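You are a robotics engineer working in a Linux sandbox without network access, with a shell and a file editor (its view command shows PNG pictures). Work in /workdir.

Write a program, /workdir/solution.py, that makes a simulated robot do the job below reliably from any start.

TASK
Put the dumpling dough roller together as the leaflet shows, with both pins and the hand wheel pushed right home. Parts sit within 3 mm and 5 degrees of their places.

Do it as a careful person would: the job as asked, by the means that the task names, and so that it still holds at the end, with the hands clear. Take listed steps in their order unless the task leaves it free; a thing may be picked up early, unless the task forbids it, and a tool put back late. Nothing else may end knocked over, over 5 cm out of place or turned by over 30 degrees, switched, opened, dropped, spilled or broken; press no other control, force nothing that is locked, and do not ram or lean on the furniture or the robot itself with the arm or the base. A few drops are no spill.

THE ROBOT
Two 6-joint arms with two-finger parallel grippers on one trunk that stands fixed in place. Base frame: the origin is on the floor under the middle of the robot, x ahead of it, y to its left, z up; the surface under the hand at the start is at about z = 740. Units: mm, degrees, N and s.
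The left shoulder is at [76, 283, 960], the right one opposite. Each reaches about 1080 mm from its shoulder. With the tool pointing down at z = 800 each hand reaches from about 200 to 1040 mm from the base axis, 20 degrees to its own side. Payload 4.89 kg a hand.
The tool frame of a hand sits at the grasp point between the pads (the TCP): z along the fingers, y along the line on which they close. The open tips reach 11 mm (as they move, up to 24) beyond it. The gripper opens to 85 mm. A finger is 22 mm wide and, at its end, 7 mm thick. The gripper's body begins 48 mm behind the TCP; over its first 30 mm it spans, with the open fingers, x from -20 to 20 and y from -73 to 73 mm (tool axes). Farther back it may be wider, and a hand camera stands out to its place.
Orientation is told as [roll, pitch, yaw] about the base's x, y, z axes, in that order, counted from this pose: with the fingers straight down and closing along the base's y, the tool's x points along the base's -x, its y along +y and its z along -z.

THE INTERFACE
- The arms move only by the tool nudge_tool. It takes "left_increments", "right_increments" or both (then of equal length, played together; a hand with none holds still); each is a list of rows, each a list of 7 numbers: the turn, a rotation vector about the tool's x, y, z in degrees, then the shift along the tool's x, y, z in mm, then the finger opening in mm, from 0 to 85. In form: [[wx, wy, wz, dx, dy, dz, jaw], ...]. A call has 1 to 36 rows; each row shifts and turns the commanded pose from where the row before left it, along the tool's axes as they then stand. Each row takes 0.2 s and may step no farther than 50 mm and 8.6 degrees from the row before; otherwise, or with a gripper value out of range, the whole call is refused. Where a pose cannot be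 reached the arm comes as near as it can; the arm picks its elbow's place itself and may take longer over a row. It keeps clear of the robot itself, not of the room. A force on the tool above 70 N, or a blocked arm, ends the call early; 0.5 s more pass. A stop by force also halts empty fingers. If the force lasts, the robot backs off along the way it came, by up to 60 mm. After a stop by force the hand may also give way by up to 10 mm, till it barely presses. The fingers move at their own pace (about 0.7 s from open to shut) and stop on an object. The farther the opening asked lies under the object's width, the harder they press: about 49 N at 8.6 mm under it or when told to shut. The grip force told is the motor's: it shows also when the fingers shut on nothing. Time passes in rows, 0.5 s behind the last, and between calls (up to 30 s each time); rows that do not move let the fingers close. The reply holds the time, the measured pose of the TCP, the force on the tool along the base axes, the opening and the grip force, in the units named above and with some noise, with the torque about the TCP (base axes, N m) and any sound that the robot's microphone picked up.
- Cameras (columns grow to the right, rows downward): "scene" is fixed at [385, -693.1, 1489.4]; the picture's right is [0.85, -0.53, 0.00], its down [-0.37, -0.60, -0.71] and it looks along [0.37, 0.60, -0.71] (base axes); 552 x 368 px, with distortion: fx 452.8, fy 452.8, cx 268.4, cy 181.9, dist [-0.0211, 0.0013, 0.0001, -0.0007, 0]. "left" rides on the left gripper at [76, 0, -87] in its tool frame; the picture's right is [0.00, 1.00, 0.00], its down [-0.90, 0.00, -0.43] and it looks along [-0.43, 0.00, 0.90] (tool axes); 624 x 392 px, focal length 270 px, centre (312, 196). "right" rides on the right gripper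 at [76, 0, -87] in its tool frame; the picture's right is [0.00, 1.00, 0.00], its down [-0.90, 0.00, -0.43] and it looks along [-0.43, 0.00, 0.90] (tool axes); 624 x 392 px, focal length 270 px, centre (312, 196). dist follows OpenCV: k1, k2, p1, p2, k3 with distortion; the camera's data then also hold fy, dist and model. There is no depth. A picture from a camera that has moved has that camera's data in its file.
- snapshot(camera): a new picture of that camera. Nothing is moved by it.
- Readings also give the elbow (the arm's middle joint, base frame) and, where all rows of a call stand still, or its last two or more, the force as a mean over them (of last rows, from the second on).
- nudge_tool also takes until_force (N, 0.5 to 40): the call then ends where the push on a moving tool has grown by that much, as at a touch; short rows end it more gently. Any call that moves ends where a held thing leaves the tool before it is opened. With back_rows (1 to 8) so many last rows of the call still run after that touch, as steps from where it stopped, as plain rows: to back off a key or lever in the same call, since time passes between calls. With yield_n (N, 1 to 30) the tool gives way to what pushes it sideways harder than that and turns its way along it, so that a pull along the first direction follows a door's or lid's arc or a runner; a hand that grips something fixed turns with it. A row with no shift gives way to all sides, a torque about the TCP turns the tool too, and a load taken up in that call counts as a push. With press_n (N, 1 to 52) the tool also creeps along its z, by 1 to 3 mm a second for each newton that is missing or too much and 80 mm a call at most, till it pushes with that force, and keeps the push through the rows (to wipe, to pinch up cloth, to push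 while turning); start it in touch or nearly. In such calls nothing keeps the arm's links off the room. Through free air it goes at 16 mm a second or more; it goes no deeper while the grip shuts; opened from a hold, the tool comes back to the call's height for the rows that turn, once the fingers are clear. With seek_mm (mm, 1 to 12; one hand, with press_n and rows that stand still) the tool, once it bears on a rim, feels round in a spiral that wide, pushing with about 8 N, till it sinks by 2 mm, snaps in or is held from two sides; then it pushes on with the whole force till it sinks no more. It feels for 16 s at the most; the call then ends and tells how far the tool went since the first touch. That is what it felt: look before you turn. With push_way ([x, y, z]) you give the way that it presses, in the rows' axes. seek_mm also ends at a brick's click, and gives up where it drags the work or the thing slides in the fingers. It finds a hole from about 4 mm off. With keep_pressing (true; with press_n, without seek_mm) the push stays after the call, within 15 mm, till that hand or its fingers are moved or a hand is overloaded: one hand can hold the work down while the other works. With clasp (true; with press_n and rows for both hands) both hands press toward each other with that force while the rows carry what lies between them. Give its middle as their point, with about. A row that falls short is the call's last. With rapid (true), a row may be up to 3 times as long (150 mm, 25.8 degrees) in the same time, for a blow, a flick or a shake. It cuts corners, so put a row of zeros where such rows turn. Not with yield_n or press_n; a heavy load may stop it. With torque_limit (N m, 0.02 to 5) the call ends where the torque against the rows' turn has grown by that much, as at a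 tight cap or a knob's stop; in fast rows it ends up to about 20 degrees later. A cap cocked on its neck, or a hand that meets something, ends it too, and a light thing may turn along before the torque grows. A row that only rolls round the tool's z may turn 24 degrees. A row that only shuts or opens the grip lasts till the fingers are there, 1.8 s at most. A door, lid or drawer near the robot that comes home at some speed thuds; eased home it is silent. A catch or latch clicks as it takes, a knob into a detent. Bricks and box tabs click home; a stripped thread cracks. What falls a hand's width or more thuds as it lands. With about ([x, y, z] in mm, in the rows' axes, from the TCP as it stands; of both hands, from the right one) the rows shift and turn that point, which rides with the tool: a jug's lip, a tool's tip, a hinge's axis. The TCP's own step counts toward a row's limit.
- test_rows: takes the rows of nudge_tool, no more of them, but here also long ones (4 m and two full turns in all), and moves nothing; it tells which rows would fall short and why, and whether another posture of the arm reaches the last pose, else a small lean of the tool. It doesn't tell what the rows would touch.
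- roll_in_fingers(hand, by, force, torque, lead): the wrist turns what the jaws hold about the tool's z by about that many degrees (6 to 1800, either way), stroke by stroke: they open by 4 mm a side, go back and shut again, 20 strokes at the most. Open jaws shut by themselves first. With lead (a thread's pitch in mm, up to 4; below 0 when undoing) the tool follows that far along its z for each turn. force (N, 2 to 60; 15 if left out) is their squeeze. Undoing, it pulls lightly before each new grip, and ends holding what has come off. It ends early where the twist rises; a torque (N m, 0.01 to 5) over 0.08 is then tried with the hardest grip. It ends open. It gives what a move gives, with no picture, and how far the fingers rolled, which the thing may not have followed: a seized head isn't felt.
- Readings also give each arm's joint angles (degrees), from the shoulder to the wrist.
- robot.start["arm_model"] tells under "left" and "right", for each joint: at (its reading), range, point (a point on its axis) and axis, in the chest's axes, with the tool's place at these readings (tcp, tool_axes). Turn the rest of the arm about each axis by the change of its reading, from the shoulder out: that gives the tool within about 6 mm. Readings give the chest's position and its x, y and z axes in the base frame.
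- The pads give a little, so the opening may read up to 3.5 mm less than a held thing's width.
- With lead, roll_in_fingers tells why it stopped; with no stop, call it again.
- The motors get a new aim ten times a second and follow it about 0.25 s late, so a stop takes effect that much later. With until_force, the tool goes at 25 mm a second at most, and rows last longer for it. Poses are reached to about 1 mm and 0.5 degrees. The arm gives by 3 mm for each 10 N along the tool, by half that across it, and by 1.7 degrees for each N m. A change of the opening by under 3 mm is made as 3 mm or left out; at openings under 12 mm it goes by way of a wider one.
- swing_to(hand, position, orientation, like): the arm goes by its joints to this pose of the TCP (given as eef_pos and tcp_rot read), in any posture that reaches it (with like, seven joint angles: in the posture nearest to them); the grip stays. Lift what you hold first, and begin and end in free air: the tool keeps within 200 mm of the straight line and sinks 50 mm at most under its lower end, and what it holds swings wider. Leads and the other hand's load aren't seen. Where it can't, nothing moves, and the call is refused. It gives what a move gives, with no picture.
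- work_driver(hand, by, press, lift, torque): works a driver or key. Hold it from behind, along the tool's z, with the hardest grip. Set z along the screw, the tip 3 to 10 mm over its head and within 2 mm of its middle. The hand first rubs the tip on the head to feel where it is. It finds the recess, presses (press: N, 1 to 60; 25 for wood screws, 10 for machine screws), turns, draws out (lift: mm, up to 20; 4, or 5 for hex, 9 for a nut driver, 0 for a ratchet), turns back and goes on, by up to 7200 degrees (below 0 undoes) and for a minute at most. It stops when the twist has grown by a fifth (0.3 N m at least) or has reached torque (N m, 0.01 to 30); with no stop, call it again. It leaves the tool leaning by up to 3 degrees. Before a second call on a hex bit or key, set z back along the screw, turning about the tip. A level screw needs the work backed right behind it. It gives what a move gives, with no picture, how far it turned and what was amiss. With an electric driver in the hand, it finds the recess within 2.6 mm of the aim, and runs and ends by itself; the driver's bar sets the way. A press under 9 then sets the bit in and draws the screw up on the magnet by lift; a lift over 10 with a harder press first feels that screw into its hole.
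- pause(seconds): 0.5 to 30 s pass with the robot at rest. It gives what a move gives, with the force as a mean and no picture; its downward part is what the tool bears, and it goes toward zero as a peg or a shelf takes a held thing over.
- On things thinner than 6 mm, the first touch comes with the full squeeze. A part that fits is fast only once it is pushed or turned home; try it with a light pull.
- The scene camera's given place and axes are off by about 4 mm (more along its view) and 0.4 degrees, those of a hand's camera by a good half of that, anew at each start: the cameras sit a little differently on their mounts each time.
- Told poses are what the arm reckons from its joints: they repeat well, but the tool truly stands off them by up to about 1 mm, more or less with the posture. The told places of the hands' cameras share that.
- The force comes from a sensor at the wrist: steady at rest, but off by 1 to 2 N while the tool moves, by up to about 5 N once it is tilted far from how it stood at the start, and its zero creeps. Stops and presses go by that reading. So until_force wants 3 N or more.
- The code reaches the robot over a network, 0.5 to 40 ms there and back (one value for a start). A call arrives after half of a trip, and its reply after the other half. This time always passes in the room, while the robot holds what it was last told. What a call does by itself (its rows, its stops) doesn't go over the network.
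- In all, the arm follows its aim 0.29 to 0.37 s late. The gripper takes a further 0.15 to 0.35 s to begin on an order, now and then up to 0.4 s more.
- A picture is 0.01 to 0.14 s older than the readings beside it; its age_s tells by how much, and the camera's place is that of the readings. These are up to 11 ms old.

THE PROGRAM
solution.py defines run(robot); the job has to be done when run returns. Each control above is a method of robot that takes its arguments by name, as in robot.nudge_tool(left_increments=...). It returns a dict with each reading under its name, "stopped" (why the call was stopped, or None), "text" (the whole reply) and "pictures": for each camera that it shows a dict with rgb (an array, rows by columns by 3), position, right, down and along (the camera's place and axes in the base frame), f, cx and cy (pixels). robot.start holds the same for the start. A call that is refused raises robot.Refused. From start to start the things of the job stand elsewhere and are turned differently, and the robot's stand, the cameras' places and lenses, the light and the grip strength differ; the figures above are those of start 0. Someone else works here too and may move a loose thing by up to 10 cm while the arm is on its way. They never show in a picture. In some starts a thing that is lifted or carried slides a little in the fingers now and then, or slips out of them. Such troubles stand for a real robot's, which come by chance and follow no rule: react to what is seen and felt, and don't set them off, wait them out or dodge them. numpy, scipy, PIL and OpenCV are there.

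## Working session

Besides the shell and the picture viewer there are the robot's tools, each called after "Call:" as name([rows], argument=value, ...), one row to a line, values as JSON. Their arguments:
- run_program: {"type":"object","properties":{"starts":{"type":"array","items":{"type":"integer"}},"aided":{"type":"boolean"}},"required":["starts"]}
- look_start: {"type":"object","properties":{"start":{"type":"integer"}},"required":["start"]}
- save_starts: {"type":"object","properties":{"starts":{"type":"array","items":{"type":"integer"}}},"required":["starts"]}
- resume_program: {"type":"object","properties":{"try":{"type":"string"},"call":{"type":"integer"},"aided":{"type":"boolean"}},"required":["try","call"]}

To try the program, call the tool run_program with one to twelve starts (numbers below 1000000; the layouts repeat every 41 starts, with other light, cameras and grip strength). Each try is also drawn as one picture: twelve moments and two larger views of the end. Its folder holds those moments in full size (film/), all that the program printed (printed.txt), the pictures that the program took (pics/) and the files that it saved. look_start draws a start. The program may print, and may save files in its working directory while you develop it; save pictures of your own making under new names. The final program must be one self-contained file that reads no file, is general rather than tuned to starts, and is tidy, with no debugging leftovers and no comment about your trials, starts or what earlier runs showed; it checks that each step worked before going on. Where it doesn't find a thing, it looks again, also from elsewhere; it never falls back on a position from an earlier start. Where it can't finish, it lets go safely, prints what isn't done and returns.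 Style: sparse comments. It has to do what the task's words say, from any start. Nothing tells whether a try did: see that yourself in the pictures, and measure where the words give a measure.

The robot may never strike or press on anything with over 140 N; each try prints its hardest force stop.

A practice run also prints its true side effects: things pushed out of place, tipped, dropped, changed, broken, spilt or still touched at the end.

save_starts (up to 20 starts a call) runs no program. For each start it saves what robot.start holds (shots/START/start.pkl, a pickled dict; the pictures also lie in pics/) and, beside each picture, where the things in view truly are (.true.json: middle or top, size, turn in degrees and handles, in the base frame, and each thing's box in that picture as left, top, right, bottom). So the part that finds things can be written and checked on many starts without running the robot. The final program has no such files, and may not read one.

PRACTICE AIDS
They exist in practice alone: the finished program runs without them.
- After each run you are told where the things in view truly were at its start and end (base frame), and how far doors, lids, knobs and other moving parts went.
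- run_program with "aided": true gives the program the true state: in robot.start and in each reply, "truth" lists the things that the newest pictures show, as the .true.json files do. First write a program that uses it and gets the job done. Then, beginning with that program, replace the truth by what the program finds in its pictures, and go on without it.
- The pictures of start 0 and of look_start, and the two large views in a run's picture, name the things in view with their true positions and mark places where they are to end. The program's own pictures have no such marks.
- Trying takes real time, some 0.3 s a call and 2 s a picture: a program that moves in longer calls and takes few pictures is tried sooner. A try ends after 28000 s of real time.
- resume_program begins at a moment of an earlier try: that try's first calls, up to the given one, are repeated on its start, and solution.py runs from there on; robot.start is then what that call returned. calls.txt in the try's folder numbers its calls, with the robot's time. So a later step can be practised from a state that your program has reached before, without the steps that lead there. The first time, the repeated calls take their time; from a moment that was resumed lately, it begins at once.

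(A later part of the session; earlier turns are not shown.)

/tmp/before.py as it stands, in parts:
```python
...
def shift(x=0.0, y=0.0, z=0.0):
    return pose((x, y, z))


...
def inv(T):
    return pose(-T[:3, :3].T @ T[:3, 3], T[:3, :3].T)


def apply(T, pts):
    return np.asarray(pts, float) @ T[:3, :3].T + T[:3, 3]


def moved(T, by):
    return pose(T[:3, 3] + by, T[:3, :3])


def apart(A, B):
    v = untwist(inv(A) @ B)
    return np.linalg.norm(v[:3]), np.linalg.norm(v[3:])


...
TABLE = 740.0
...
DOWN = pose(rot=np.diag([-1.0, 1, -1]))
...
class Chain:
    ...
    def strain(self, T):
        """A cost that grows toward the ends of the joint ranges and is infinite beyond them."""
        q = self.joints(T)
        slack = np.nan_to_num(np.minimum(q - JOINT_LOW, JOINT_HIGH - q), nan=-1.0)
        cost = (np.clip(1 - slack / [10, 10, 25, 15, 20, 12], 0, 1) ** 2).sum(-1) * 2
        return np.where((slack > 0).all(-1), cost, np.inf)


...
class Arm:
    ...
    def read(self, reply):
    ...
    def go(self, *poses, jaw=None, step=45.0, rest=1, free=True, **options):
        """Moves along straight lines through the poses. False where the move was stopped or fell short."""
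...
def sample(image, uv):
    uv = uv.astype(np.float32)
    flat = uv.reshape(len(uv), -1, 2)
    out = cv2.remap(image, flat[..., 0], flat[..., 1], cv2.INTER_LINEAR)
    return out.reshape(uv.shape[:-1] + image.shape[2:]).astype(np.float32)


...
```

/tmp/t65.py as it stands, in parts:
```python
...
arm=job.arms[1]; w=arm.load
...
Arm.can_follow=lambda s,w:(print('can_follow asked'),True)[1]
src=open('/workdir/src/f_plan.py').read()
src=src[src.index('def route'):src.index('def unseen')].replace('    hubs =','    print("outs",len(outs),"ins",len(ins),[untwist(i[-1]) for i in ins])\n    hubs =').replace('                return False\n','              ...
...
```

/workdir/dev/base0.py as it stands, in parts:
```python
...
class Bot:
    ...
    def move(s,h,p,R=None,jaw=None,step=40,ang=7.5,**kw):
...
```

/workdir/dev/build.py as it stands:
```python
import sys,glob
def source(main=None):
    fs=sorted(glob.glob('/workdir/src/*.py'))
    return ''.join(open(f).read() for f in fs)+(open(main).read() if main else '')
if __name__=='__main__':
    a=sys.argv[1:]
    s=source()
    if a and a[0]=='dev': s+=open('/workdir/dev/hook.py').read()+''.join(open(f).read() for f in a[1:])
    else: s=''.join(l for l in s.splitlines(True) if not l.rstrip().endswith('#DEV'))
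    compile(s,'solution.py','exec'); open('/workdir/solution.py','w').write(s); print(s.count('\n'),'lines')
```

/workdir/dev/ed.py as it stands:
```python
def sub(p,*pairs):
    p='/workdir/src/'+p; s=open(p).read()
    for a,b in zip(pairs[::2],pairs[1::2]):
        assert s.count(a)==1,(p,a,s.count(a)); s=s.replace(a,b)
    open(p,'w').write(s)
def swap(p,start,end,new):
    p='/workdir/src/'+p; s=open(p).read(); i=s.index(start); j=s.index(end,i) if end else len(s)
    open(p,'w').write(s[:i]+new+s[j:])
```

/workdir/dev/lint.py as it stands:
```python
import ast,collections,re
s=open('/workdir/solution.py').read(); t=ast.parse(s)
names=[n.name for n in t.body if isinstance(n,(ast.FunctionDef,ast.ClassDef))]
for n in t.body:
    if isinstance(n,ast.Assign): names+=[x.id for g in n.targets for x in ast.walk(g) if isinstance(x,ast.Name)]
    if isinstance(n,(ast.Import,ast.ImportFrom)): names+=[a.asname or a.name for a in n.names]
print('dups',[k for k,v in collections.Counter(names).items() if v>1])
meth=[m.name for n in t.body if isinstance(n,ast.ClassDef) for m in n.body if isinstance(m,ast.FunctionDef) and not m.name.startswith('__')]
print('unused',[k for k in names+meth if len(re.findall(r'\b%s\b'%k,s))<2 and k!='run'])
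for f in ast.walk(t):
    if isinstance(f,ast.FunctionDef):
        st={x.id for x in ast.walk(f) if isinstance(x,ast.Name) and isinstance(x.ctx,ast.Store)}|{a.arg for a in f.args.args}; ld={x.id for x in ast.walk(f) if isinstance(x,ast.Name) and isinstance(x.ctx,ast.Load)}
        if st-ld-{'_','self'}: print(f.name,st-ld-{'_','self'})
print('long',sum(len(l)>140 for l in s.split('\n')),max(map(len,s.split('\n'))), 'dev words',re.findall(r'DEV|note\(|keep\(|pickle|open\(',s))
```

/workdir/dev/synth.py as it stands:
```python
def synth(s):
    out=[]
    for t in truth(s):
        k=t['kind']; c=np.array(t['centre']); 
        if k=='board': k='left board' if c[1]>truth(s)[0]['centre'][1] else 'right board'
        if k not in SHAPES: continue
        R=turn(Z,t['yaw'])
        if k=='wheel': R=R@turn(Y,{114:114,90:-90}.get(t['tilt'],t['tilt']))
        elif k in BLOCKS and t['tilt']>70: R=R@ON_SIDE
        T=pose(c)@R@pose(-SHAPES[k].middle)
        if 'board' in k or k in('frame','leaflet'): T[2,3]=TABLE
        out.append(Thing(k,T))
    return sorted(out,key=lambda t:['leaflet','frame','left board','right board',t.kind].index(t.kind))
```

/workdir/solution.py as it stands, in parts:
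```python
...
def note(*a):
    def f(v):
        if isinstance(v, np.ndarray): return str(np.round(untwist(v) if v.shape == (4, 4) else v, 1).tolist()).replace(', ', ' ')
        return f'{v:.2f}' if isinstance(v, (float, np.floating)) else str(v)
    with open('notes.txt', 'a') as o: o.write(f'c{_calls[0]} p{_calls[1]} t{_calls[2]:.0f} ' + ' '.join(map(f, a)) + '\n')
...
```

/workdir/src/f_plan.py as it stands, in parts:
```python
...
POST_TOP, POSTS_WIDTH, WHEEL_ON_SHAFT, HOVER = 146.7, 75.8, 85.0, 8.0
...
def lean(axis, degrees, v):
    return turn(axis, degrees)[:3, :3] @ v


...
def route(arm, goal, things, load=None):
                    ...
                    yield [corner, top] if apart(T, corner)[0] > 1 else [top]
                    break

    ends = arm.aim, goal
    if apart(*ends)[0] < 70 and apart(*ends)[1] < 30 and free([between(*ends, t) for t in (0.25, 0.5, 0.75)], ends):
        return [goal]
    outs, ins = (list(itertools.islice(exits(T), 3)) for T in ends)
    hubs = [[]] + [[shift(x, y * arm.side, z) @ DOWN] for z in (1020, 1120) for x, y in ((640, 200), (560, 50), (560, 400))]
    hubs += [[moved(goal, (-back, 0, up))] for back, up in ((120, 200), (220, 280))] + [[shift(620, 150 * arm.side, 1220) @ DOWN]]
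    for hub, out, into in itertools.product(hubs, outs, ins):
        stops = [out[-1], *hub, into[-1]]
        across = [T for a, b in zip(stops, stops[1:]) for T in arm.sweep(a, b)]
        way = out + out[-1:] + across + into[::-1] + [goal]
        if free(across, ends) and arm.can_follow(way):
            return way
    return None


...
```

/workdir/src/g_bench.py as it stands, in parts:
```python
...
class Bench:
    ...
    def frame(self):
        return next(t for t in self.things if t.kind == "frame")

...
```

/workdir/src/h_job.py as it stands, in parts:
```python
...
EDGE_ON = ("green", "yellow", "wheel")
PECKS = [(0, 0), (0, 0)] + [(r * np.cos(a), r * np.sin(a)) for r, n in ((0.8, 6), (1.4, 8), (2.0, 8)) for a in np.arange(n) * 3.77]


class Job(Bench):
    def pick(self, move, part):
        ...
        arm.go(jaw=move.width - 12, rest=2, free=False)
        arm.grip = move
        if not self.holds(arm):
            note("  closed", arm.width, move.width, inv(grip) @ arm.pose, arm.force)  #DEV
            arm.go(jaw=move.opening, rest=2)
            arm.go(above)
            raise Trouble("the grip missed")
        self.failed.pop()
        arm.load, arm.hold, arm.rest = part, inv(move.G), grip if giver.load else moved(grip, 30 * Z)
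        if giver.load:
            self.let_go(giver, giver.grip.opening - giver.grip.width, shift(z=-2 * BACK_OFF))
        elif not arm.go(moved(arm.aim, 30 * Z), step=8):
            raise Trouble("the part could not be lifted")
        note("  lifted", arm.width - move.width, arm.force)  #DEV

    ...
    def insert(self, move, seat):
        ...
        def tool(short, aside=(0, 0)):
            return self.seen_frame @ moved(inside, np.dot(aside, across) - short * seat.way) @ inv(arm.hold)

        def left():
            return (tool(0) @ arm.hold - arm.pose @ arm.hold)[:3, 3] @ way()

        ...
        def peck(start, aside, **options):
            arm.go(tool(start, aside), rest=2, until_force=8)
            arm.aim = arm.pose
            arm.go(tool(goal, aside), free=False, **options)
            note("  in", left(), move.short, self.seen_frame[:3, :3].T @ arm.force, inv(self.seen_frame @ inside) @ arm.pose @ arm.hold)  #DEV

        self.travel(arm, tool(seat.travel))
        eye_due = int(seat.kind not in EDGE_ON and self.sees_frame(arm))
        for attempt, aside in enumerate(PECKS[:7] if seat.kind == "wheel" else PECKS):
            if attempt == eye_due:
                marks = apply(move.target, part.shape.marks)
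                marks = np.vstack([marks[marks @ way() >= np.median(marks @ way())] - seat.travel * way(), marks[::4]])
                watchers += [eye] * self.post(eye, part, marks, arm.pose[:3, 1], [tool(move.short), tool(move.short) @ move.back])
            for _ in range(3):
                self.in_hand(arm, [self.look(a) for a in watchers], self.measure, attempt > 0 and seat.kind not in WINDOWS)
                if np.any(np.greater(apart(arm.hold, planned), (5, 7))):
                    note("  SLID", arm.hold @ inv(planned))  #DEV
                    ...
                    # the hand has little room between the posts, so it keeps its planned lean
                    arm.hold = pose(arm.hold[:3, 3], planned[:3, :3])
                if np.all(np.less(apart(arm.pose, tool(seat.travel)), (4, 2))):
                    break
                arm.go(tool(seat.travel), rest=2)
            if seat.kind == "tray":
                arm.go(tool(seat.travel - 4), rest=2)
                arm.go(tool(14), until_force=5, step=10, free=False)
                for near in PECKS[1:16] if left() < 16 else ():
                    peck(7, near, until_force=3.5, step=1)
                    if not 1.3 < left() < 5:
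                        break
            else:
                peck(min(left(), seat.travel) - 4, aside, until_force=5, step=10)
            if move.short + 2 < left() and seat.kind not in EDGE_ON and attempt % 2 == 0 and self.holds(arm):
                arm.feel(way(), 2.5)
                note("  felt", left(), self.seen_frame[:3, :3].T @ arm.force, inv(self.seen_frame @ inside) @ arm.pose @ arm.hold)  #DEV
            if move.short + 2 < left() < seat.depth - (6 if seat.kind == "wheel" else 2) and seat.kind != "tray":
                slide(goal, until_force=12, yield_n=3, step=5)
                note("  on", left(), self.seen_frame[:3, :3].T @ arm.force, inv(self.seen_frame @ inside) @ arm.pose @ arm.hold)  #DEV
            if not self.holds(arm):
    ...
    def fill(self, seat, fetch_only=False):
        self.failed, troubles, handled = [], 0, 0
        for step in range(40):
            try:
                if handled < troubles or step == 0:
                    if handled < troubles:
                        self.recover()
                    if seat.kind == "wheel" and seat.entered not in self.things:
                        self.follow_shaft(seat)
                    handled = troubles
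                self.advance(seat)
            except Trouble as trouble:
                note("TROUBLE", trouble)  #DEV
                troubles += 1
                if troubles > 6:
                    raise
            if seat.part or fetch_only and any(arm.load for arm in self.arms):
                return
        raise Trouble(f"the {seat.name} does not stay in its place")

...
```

```bash
cd /workdir; cat > /tmp/e2.py <<'E'
exec(open('/workdir/dev/ed.py').read())
sub('f_plan.py',
'''    hubs += [[moved(goal, (-back, 0, up))] for back, up in ((120, 200), (220, 280))] + [[shift(620, 150 * arm.side, 1220) @ DOWN]]
''','''    beside = [moved(goal, lean(Z, bend, -130 * X) + up * Z) for up in (100, 190) for bend in (0, 45, -45, 90, -90)]
    hubs += [[T] for T in beside if np.isfinite(arm.chain.strain(T))]
''')
E
python3 /tmp/e2.py; time python3 /tmp/t65.py | tail -n +13 | cut -c1-150 | head -8;  sed -i 's/^V=False/V=True/' /tmp/t65.py; python3 /tmp/t65.py | grep blocked | tail -50 | uniq
```

```text
[766.97 -52.73 740.     0.    -0.    42.64] [826.15  60.14 862.36  57.02 130.03 -20.75] [ 33.32  68.64  33.22 109.59 129.37  77.9 ] [-18.42  49.97  66
outs 3 ins 2 [array([826.15,  60.14, 951.45,  57.02, 130.03, -20.75]), array([826.15,  60.14, 862.36,  57.02, 130.03, -20.75])]
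None
blocked [ 749.59   14.52 1034.18] [ 30.  46.  46.  96. 114.  56.] True ['green'] 20
blocked [ 687.78  -10.69 1045.01] [ 27.  35.  60.  98. 104.  44.] True ['green'] 20
blocked [ 834.41  -59.35 1008.26] [ 25.  53.  39.  98. 122.  61.] True ['frame', 'yellow', 'pin'] 20
blocked [ 828.28 -123.67  976.67] [ 20.  48.  51. 105. 118.  51.] True ['pin'] 20
blocked [ 834.41  -59.35 1008.26] [ 25.  53.  39.  98. 122.  61.] True ['frame', 'yellow', 'pin'] 20
blocked [ 828.28 -123.67  976.67] [ 20.  48.  51. 105. 118.  51.] True ['pin'] 20
blocked [ 834.41  -59.35 1008.26] [ 25.  53.  39.  98. 122.  61.] True ['frame', 'yellow', 'pin'] 20
blocked [ 828.28 -123.67  976.67] [ 20.  48.  51. 105. 118.  51.] True ['pin'] 20
blocked [ 830.96 -152.76  949.68] [ 10.  45.  57. 107.  91.   4.] True ['pin'] 20
blocked [ 819.07 -181.62  954.44] [  7.  41.  63. 109.  88.  -4.] True ['pin'] 20
blocked [ 798.56 -213.42  961.19] [  4.  37.  69. 111.  85. -12.] True ['pin'] 20
blocked [ 815.75 -153.74  943.65] [ 13.  42.  64. 115. 101.  20.] True ['pin'] 20
blocked [ 805.15 -171.88  944.84] [ 11.  40.  68. 116.  99.  15.] True ['pin'] 20
blocked [ 790.6  -198.59  948.25] [  9.  37.  73. 117.  96.   8.] True ['pin'] 20
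blocked [ 872.43 -121.85  954.44] [12. 55. 38. 97. 91.  6.] True ['pin'] 20
blocked [ 859.01 -132.01  957.85] [11. 52. 43. 99. 91.  5.] True ['pin'] 20
blocked [ 840.93 -134.13  961.48] [ 12.  49.  48. 100.  93.   7.] True ['pin'] 20
blocked [834.05 -86.7  957.6 ] [ 23.  49.  57. 120. 124.  61.] True ['frame', 'yellow', 'pin'] 20
blocked [832.57 -88.1  957.85] [ 23.  49.  57. 120. 124.  61.] True ['yellow'] 20
blocked [830.78 -88.96 958.49] [ 23.  49.  58. 120. 124.  61.] True ['yellow'] 20
blocked [ 829.84 -152.96  994.74] [ 10.  43.  53. 102.  91.   4.] True ['pin'] 20
blocked [ 818.95 -181.64  995.1 ] [  7.  40.  59. 104.  88.  -4.] True ['pin'] 20
blocked [ 799.34 -213.36  997.35] [  4.  36.  66. 106.  85. -12.] True ['pin'] 20
blocked [ 813.51 -154.27 1001.84] [ 13.  40.  60. 108. 101.  20.] True ['pin'] 20
blocked [ 803.62 -172.19  999.71] [ 11.  38.  64. 109.  99.  15.] True ['pin'] 20
blocked [ 789.75 -198.72  998.21] [  9.  34.  68. 111.  96.   8.] True ['pin'] 20
blocked [ 833.06  -16.4  1014.93] [ 29.  54.  40. 105. 128.  72.] True ['frame', 'yellow', 'pin'] 20
blocked [ 830.53  -50.23 1027.24] [ 27.  50.  47. 109. 128.  70.] True ['yellow'] 20
blocked [ 833.06  -16.4  1014.93] [ 29.  54.  40. 105. 128.  72.] True ['frame', 'yellow', 'pin'] 20
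blocked [ 830.53  -50.23 1027.24] [ 27.  50.  47. 109. 128.  70.] True ['yellow'] 20
blocked [ 833.06  -16.4  1014.93] [ 29.  54.  40. 105. 128.  72.] True ['frame', 'yellow', 'pin'] 20
blocked [ 830.53  -50.23 1027.24] [ 27.  50.  47. 109. 128.  70.] True ['yellow'] 20
real	0m5.586s
user	0m5.436s
sys	0m0.068s
```

```bash
cd /workdir; cat > /tmp/e3.py <<'E'
exec(open('/workdir/dev/ed.py').read())
sub('f_plan.py',
'''    hubs += [[T] for T in beside if np.isfinite(arm.chain.strain(T))]
''','''    hubs += [hubs[-2] + [T] for T in beside if np.isfinite(arm.chain.strain(T))]
''')
E
python3 /tmp/e3.py;  python3 /tmp/t65.py | grep blocked | tail -24 | uniq; sed -i 's/^V=True/V=False/' /tmp/t65.py; time python3 /tmp/t65.py | tail -n +13 | cut -c1-150 | head -6
```

```text
blocked [ 749.59   14.52 1034.18] [ 30.  46.  46.  96. 114.  56.] True ['green'] 20
blocked [ 687.78  -10.69 1045.01] [ 27.  35.  60.  98. 104.  44.] True ['green'] 20
blocked [ 749.59   14.52 1034.18] [ 30.  46.  46.  96. 114.  56.] True ['green'] 20
blocked [ 687.78  -10.69 1045.01] [ 27.  35.  60.  98. 104.  44.] True ['green'] 20
blocked [ 749.59   14.52 1034.18] [ 30.  46.  46.  96. 114.  56.] True ['green'] 20
blocked [ 687.78  -10.69 1045.01] [ 27.  35.  60.  98. 104.  44.] True ['green'] 20
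blocked [ 834.41  -59.35 1008.26] [ 25.  53.  39.  98. 122.  61.] True ['frame', 'yellow', 'pin'] 20
blocked [ 828.28 -123.67  976.67] [ 20.  48.  51. 105. 118.  51.] True ['pin'] 20
blocked [ 834.41  -59.35 1008.26] [ 25.  53.  39.  98. 122.  61.] True ['frame', 'yellow', 'pin'] 20
blocked [ 828.28 -123.67  976.67] [ 20.  48.  51. 105. 118.  51.] True ['pin'] 20
blocked [ 834.41  -59.35 1008.26] [ 25.  53.  39.  98. 122.  61.] True ['frame', 'yellow', 'pin'] 20
blocked [ 828.28 -123.67  976.67] [ 20.  48.  51. 105. 118.  51.] True ['pin'] 20
blocked [ 651.56    1.82 1031.38] [ 32.  33.  67. 101. 112.  58.] True ['green'] 20
blocked [ 671.88  -43.1  1027.33] [ 28.  30.  72. 108. 112.  53.] True ['frame', 'green'] 20
[766.97 -52.73 740.     0.    -0.    42.64] [826.15  60.14 862.36  57.02 130.03 -20.75] [ 33.32  68.64  33.22 109.59 129.37  77.9 ] [-18.42  49.97  66
outs 3 ins 2 [array([826.15,  60.14, 951.45,  57.02, 130.03, -20.75]), array([826.15,  60.14, 862.36,  57.02, 130.03, -20.75])]
can_follow asked
[array([[  -0.37,   -0.88,    0.29,  909.73],
       [  -0.7 ,    0.47,    0.54, -407.63],
       [  -0.61,   -0.  ,   -0.79, 1042.22],
real	0m4.192s
user	0m4.012s
sys	0m0.113s
```

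```bash
cd /workdir; cat > /tmp/e4.py <<'E'
exec(open('/workdir/dev/ed.py').read())
sub('h_job.py',
'''for a in np.arange(n) * 3.77]
''','''for a in np.arange(n) * 3.77]
TRAY_PECKS = sorted(itertools.product(np.arange(-4, 5) * 0.7, (0, 0.9, -0.9)), key=lambda p: abs(p[0]) + 2 * abs(p[1]))[:19] + [(0, 0)]
''',
'''        arm.load, arm.hold, arm.rest = part, inv(move.G), grip if giver.load else moved(grip, 30 * Z)
''','''        among_posts = np.all(np.abs(apply(inv(self.frame.T), part.middle)[:2]) < (70, 45))
        lift = max(30, among_posts * (TABLE + POST_TOP + HOVER - apply(part.T, part.shape.corners)[:, 2].min())) * Z
        arm.load, arm.hold, arm.rest = part, inv(move.G), grip if giver.load else moved(grip, lift)
''',
'''        elif not arm.go(moved(arm.aim, 30 * Z), step=8):
''','''        elif not arm.go(moved(arm.aim, lift), step=8, **({"until_force": 15} if among_posts else {})):
''',
'''PECKS[:7] if seat.kind == "wheel" else PECKS)''','''PECKS[:7] if seat.kind in ("wheel", "tray") else PECKS)''',
'''                for near in PECKS[1:16] if left() < 16 else ():
                    peck(7, near, until_force=3.5, step=1)
                    if not 1.3 < left() < 5:
                        break
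''','''                depths = []
                for near in TRAY_PECKS if left() < 16 else ():
                    peck(7, near, until_force=3.5, step=1)
                    depths.append(left())
                    if not np.clip(np.median(depths) - 2.2, 1.3, 2) < left() < 6.5:
                        break
''',
'''arm.pose @ arm.hold)  #DEV
            if move.short + 2 < left() < seat.depth''','''arm.pose @ arm.hold)  #DEV
                if seat.kind == "tray" and apart(arm.pose, tool(left()))[0] > 4.5:
                    arm.go(tool(max(left(), 0) + 7), step=3, free=False)
            if move.short + 2 < left() < seat.depth''',
'for step in range(40):','for step in range(60):',
'if troubles > 6:','if troubles > 10:')
E
python3 /tmp/e4.py; python3 dev/build.py; python3 dev/lint.py; timeout 500 python3 /tmp/t63.py | cut -c1-60
```

```text
2110 lines
dups []
unused []
long 0 140 dev words []
[('leaflet', array([1031.56,  -34.42,  -90.1 ])), ('frame', 
 [1124.  664.]
 [1116.  672.]
 [ 328.  672.]
 [ 320.  664.]
 [ 316.  400.]
 [ 316.  -28.]
 [ 320. -676.]
 [ 404. -764.]
 [ 412. -772.]
 [1116. -772.]]
995 -371 0 [1038. -371.  790.] 60 14 12 [(np.int64(17), 25),
    15.010548011251604 r25 r25 l50 l48 0.26618266105651855
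995 -371 90 [ 995. -328.  790.] 60 18 13 [(np.int64(17), 25)
    15.010548011251604 r25 r25 l50 l48 0.19224143028259277
995 -371 180 [ 952. -371.  790.] 60 35 32 [(np.int64(17), 0)
    14.481935534492514 r0 r0 l50 l48 0.19907641410827637
995 -371 270 [ 995. -414.  790.] 60 18 17 [(np.int64(17), 25
    15.010548011251604 r25 r25 l50 l48 0.20704317092895508
1030 -440 0 [1073. -440.  790.] 60 6 6 [(np.int64(17), 25), 
    15.60999846970995 r25 r25 l50 l48 0.20909953117370605
1030 -440 90 [1030. -397.  790.] 60 16 16 [(np.int64(17), 50
    15.010548011251606 r25 r25 l50 l48 0.18721246719360352
1030 -440 180 [ 987. -440.  790.] 60 18 17 [(np.int64(17), 2
    15.010548011251606 r25 r25 l50 l48 0.1943497657775879
1030 -440 270 [1030. -483.  790.] 60 16 16 [(np.int64(17), 2
    15.010548011251606 r25 r25 l50 l48 0.2037661075592041
900 -400 0 [ 943. -400.  790.] 60 37 36 [(np.int64(17), 0), 
    14.393264060634323 r0 r0 l50 l48 0.19047760963439941
900 -400 90 [ 900. -357.  790.] 60 39 37 [(np.int64(17), 0),
    14.393264060634323 r0 r0 l50 l48 0.18926596641540527
900 -400 180 [ 857. -400.  790.] 60 41 10 [(np.int64(17), 0)
    14.393264060634323 r0 r0 l50 l48 0.23912382125854492
900 -400 270 [ 900. -443.  790.] 60 39 39 [(np.int64(17), 0)
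    14.393264060634323 r0 r0 l50 l48 0.20237946510314941
600 -100 0 [ 643. -100.  790.] 60 54 36 [(np.int64(17), 0), 
    14.393264060634323 l0 l0 l50 l48 0.3410069942474365
600 -100 90 [600. -57. 790.] 60 53 48 [(np.int64(17), 0), (n
    7.500588186660371 l50 l48 0.1895151138305664
600 -100 180 [ 557. -100.  790.] 60 51 49 [(np.int64(17), 0)
    6.8932640606343245 l50 l48 0.1168510913848877
600 -100 270 [ 600. -143.  790.] 60 52 48 [(np.int64(17), 0)
    7.500588186660371 l50 l48 0.17690730094909668
```

```bash
cd /workdir; grep -h "hand wheel.* G " runs/0[23]*/notes.txt | sed -E 's/.* G \[//' | awk '$1>20 || $1<-10' | head; cat dev/resume.py; cat dev/build.py; sed -n 376,384p runs/036_start103/calls.txt | cut -c1-160
```

```text
45.9 4.1 -50.2 28.8 -39.1 -10.5]
45.9 0.0 -51.3 0.0 -40.0 -0.0]
45.9 0.0 -51.3 61.6 -0.0 -169.1]
"""python3 dev/resume.py run state(name|index) [extra.py]: builds a solution that goes on from a kept state"""
exec(open('/workdir/dev/env.py').read())
import base64,subprocess
run,name=sys.argv[1:3]; S=states(run)
st=S[int(name)] if name.lstrip('-').isdigit() else [s for s in S if s['name'].startswith(name)][0]
open('/tmp/resume_main.py','w').write(f'''
_job_init = Job.__init__
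def _init(job, robot):
    import pickle, base64
    st = pickle.loads(base64.b64decode({base64.b64encode(pickle.dumps(st))!r}))
    _calls[0] = st['call']
    robot.start = dict(robot.start, pictures={{h: dict(rgb=np.zeros((240, 8, 3), np.uint8)) for h in HANDS}})
    _job_init(job, robot); job.top = st['top']
    for d in st['things']: t = Thing(d['kind'], d['T']); vars(t).update(d); job.things.append(t)
    for a, d in zip(job.arms, st['arms']): vars(a).update(d); a.load = None if d['load'] is None else job.things[d['load']]; a.grip = d.get('grip') and Move(**{{k: v for k, v in dict(d['grip'], arm=a).items() if k != 'then'}})
    for s, i in zip(job.seats, st['seats']): s.part = None if i is None else job.things[i]
    job.survey = lambda first=[1], s=job.survey: first.pop() if first else s()
Job.__init__ = _init
''')
subprocess.run(['python3','/workdir/dev/build.py','dev','/tmp/resume_main.py']+sys.argv[3:],cwd='/workdir'); print('resume',rundir(run).split('/')[-1],'call',st['call'],st['name'])
import sys,glob
def source(main=None):
    fs=sorted(glob.glob('/workdir/src/*.py'))
    return ''.join(open(f).read() for f in fs)+(open(main).read() if main else '')
if __name__=='__main__':
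    a=sys.argv[1:]
    s=source()
    if a and a[0]=='dev': s+=open('/workdir/dev/hook.py').read()+''.join(open(f).read() for f in a[1:])
    else: s=''.join(l for l in s.splitlines(True) if not l.rstrip().endswith('#DEV'))
    compile(s,'solution.py','exec'); open('/workdir/solution.py','w').write(s); print(s.count('\n'),'lines')
376 781.7 s nudge_tool
377 782.9 s test_rows
378 790.6 s nudge_tool
379 790.6 s snapshot
380 791.7 s test_rows
381 795.2 s nudge_tool
382 795.2 s snapshot
383 797.0 s test_rows
384 805.0 s nudge_tool
```

```bash
cd /workdir; for f in $(grep -l "G \[45.9" runs/0[23]*/notes.txt); do echo $f; awk '/G \[45.9/{f=1} f' $f | cut -c1-200 | head -40; done
```

```text
runs/022_start9/notes.txt
c349 p99 t694 hand wheel 6.87 r49 r48 right short 0 at [1002.7 -287.2 750.6] G [45.9 4.1 -50.2 28.8 -39.1 -10.5]
c353 p100 t710   pick 0.80 0.92 [-0.8 -0.5 -2.1 1.5 0.1 0.0]
c357 p100 t717   lifted 0.70 [1.0 0.9 -4.4]
c357 p100 t717  hand wheel 3.16 r50 r48 right short 0
c360 p100 t737   posted [106.1 106.1 259.8] [-0.8 -0.4 -0.5]
c362 p102 t737   in hand 0.76 [-1.5 -1.0 0.7]
c362 p102 t737   shaft 0.54 [0.4 0.1 71.8 2.6 -0.1 0.3] 2.64
c365 p104 t739   in hand 0.76 [-0.0 -0.0 0.0]
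c365 p104 t739   shaft 0.51 [0.4 -0.1 71.3 0.2 -0.0 -0.0] 0.19
c368 p106 t740   in hand 0.75 [0.1 -0.2 -0.1]
c368 p106 t740   shaft 0.52 [0.5 -0.1 71.3 0.3 -0.0 -0.0] 0.26
c370 p106 t744   in -1.80 0 [0.4 1.1 0.4] [-1.8 0.2 -0.9 -0.0 -0.1 0.0]
c374 p108 t747   seated [0.77] [-2.2 -0.6 0.4 -1.7 -0.1 -0.3]
runs/026_start30/notes.txt
c327 p75 t684 hand wheel 6.50 r49 r40 right short 0 at [975.2 -269.6 749.9] G [45.9 0.0 -51.3 0.0 -40.0 -0.0]
c331 p76 t690   pick 0.84 0.94 [-0.1 -1.8 -0.5 -1.0 0.2 -0.5]
c335 p76 t697 TROUBLE the part could not be lifted
c374 p92 t768 survey leaflet 0.75 frame 0.62 green 0.92 yellow 0.87 drilled 0.89 drilled 0.91 tall 0.64 tall 0.65 low 0.60 low 0.71 square 0.74 plain 0.69 tray 0.66 pin 0.41 pin 0.73 wheel 0.95 []
c376 p92 t779   posted [42.5 -158.6 44.0] [0.1 -1.0 -0.0]
c380 p93 t789   posted [0.0 -44.0 164.2] [0.0 0.0 1.0]
c381 p94 t789   shaft [-0.9 0.0 71.2 0.3 0.0 0.0] 0.77@-1 0.76@3 0.76@5 0.61@24 0.52@36 0.51@45 0.52@55 0.63@71 0.76@87 0.77@88
c381 p94 t789 hand wheel 6.49 r49 r40 right short 0 at [971.9 -270.3 751.0] G [45.9 0.0 -51.3 61.6 -0.0 -169.1]
c385 p95 t799   pick 0.85 0.95 [-0.7 0.4 0.8 0.6 0.7 -0.6]
c389 p95 t806   lifted 0.50 [0.2 -1.1 -2.0]
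c389 p95 t806  hand wheel 2.79 r50 r40 right short 0
c393 p95 t822   posted [-231.8 -0.0 62.1] [1.0 0.1 0.0]
c395 p97 t822   in hand 0.78 [-0.1 -0.7 0.4 0.2]
c397 p97 t826   in -0.66 0 [1.0 0.1 -2.5] [-0.7 0.3 -0.2 -0.0 0.1 0.4]
c399 p97 t829   share 0.86
c401 p99 t829   seated [0.87] [-0.6 -0.1 -0.7 -0.1 0.3 -0.4]
```

```bash
cd /workdir; (timeout 500 python3 dev/dry.py 21 > /tmp/d21.txt 2>&1 &) ; timeout 500 python3 dev/dry.py 3; sleep 45; cat /tmp/d21.txt; python3 -c "
import random; random.seed(); L=random.sample(range(41),10); print(L,[41*random.randrange(3,200)+l for l in L])"
```

```text
3 [ 729.  -52. -112.] 119s [ 1.  0.  1.  0.  0.  0.  0. 24.]; 25.0 [729. -52. -82.] 12.0 [ 729.  -52. -112.] 13.0 [669. -52. -82.] 14.0 [629. -12. -82.]; drag left; [1. 0. 1. 0. 0. 0. 0. 9.]; 11.0 [ 729.  -52. -112.] 12.0 [ 669.  -32. -112.] 13.0 [ 709.  -52. -142.] 28.0 [729. -72. -82.]; hand wheel 9.4 r63 r12
21 [727. -52.  78.] 128s [ 1.  2.  1.  0.  0.  0.  0. 22.]; 4.0 [727. -52.  78.] 6.0 [727. -52. 108.] 6.0 [667. -12.  93.] 8.0 [727. -32. 138.]; drag left; low wheel 5.1 l1 l0; drilled wheel 13.1 l29 l60 l45 l45
[3, 11, 24, 34, 13, 25, 35, 0, 31, 10] [4759, 5628, 598, 4421, 7557, 435, 3971, 5863, 7083, 8087]
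```

```bash
cd /workdir; python3 dev/build.py; python3 dev/lint.py; cp solution.py dev/solution_037.py; grep -c "note(" solution.py
```

```text
2110 lines
dups []
unused []
long 0 140 dev words []
0
```

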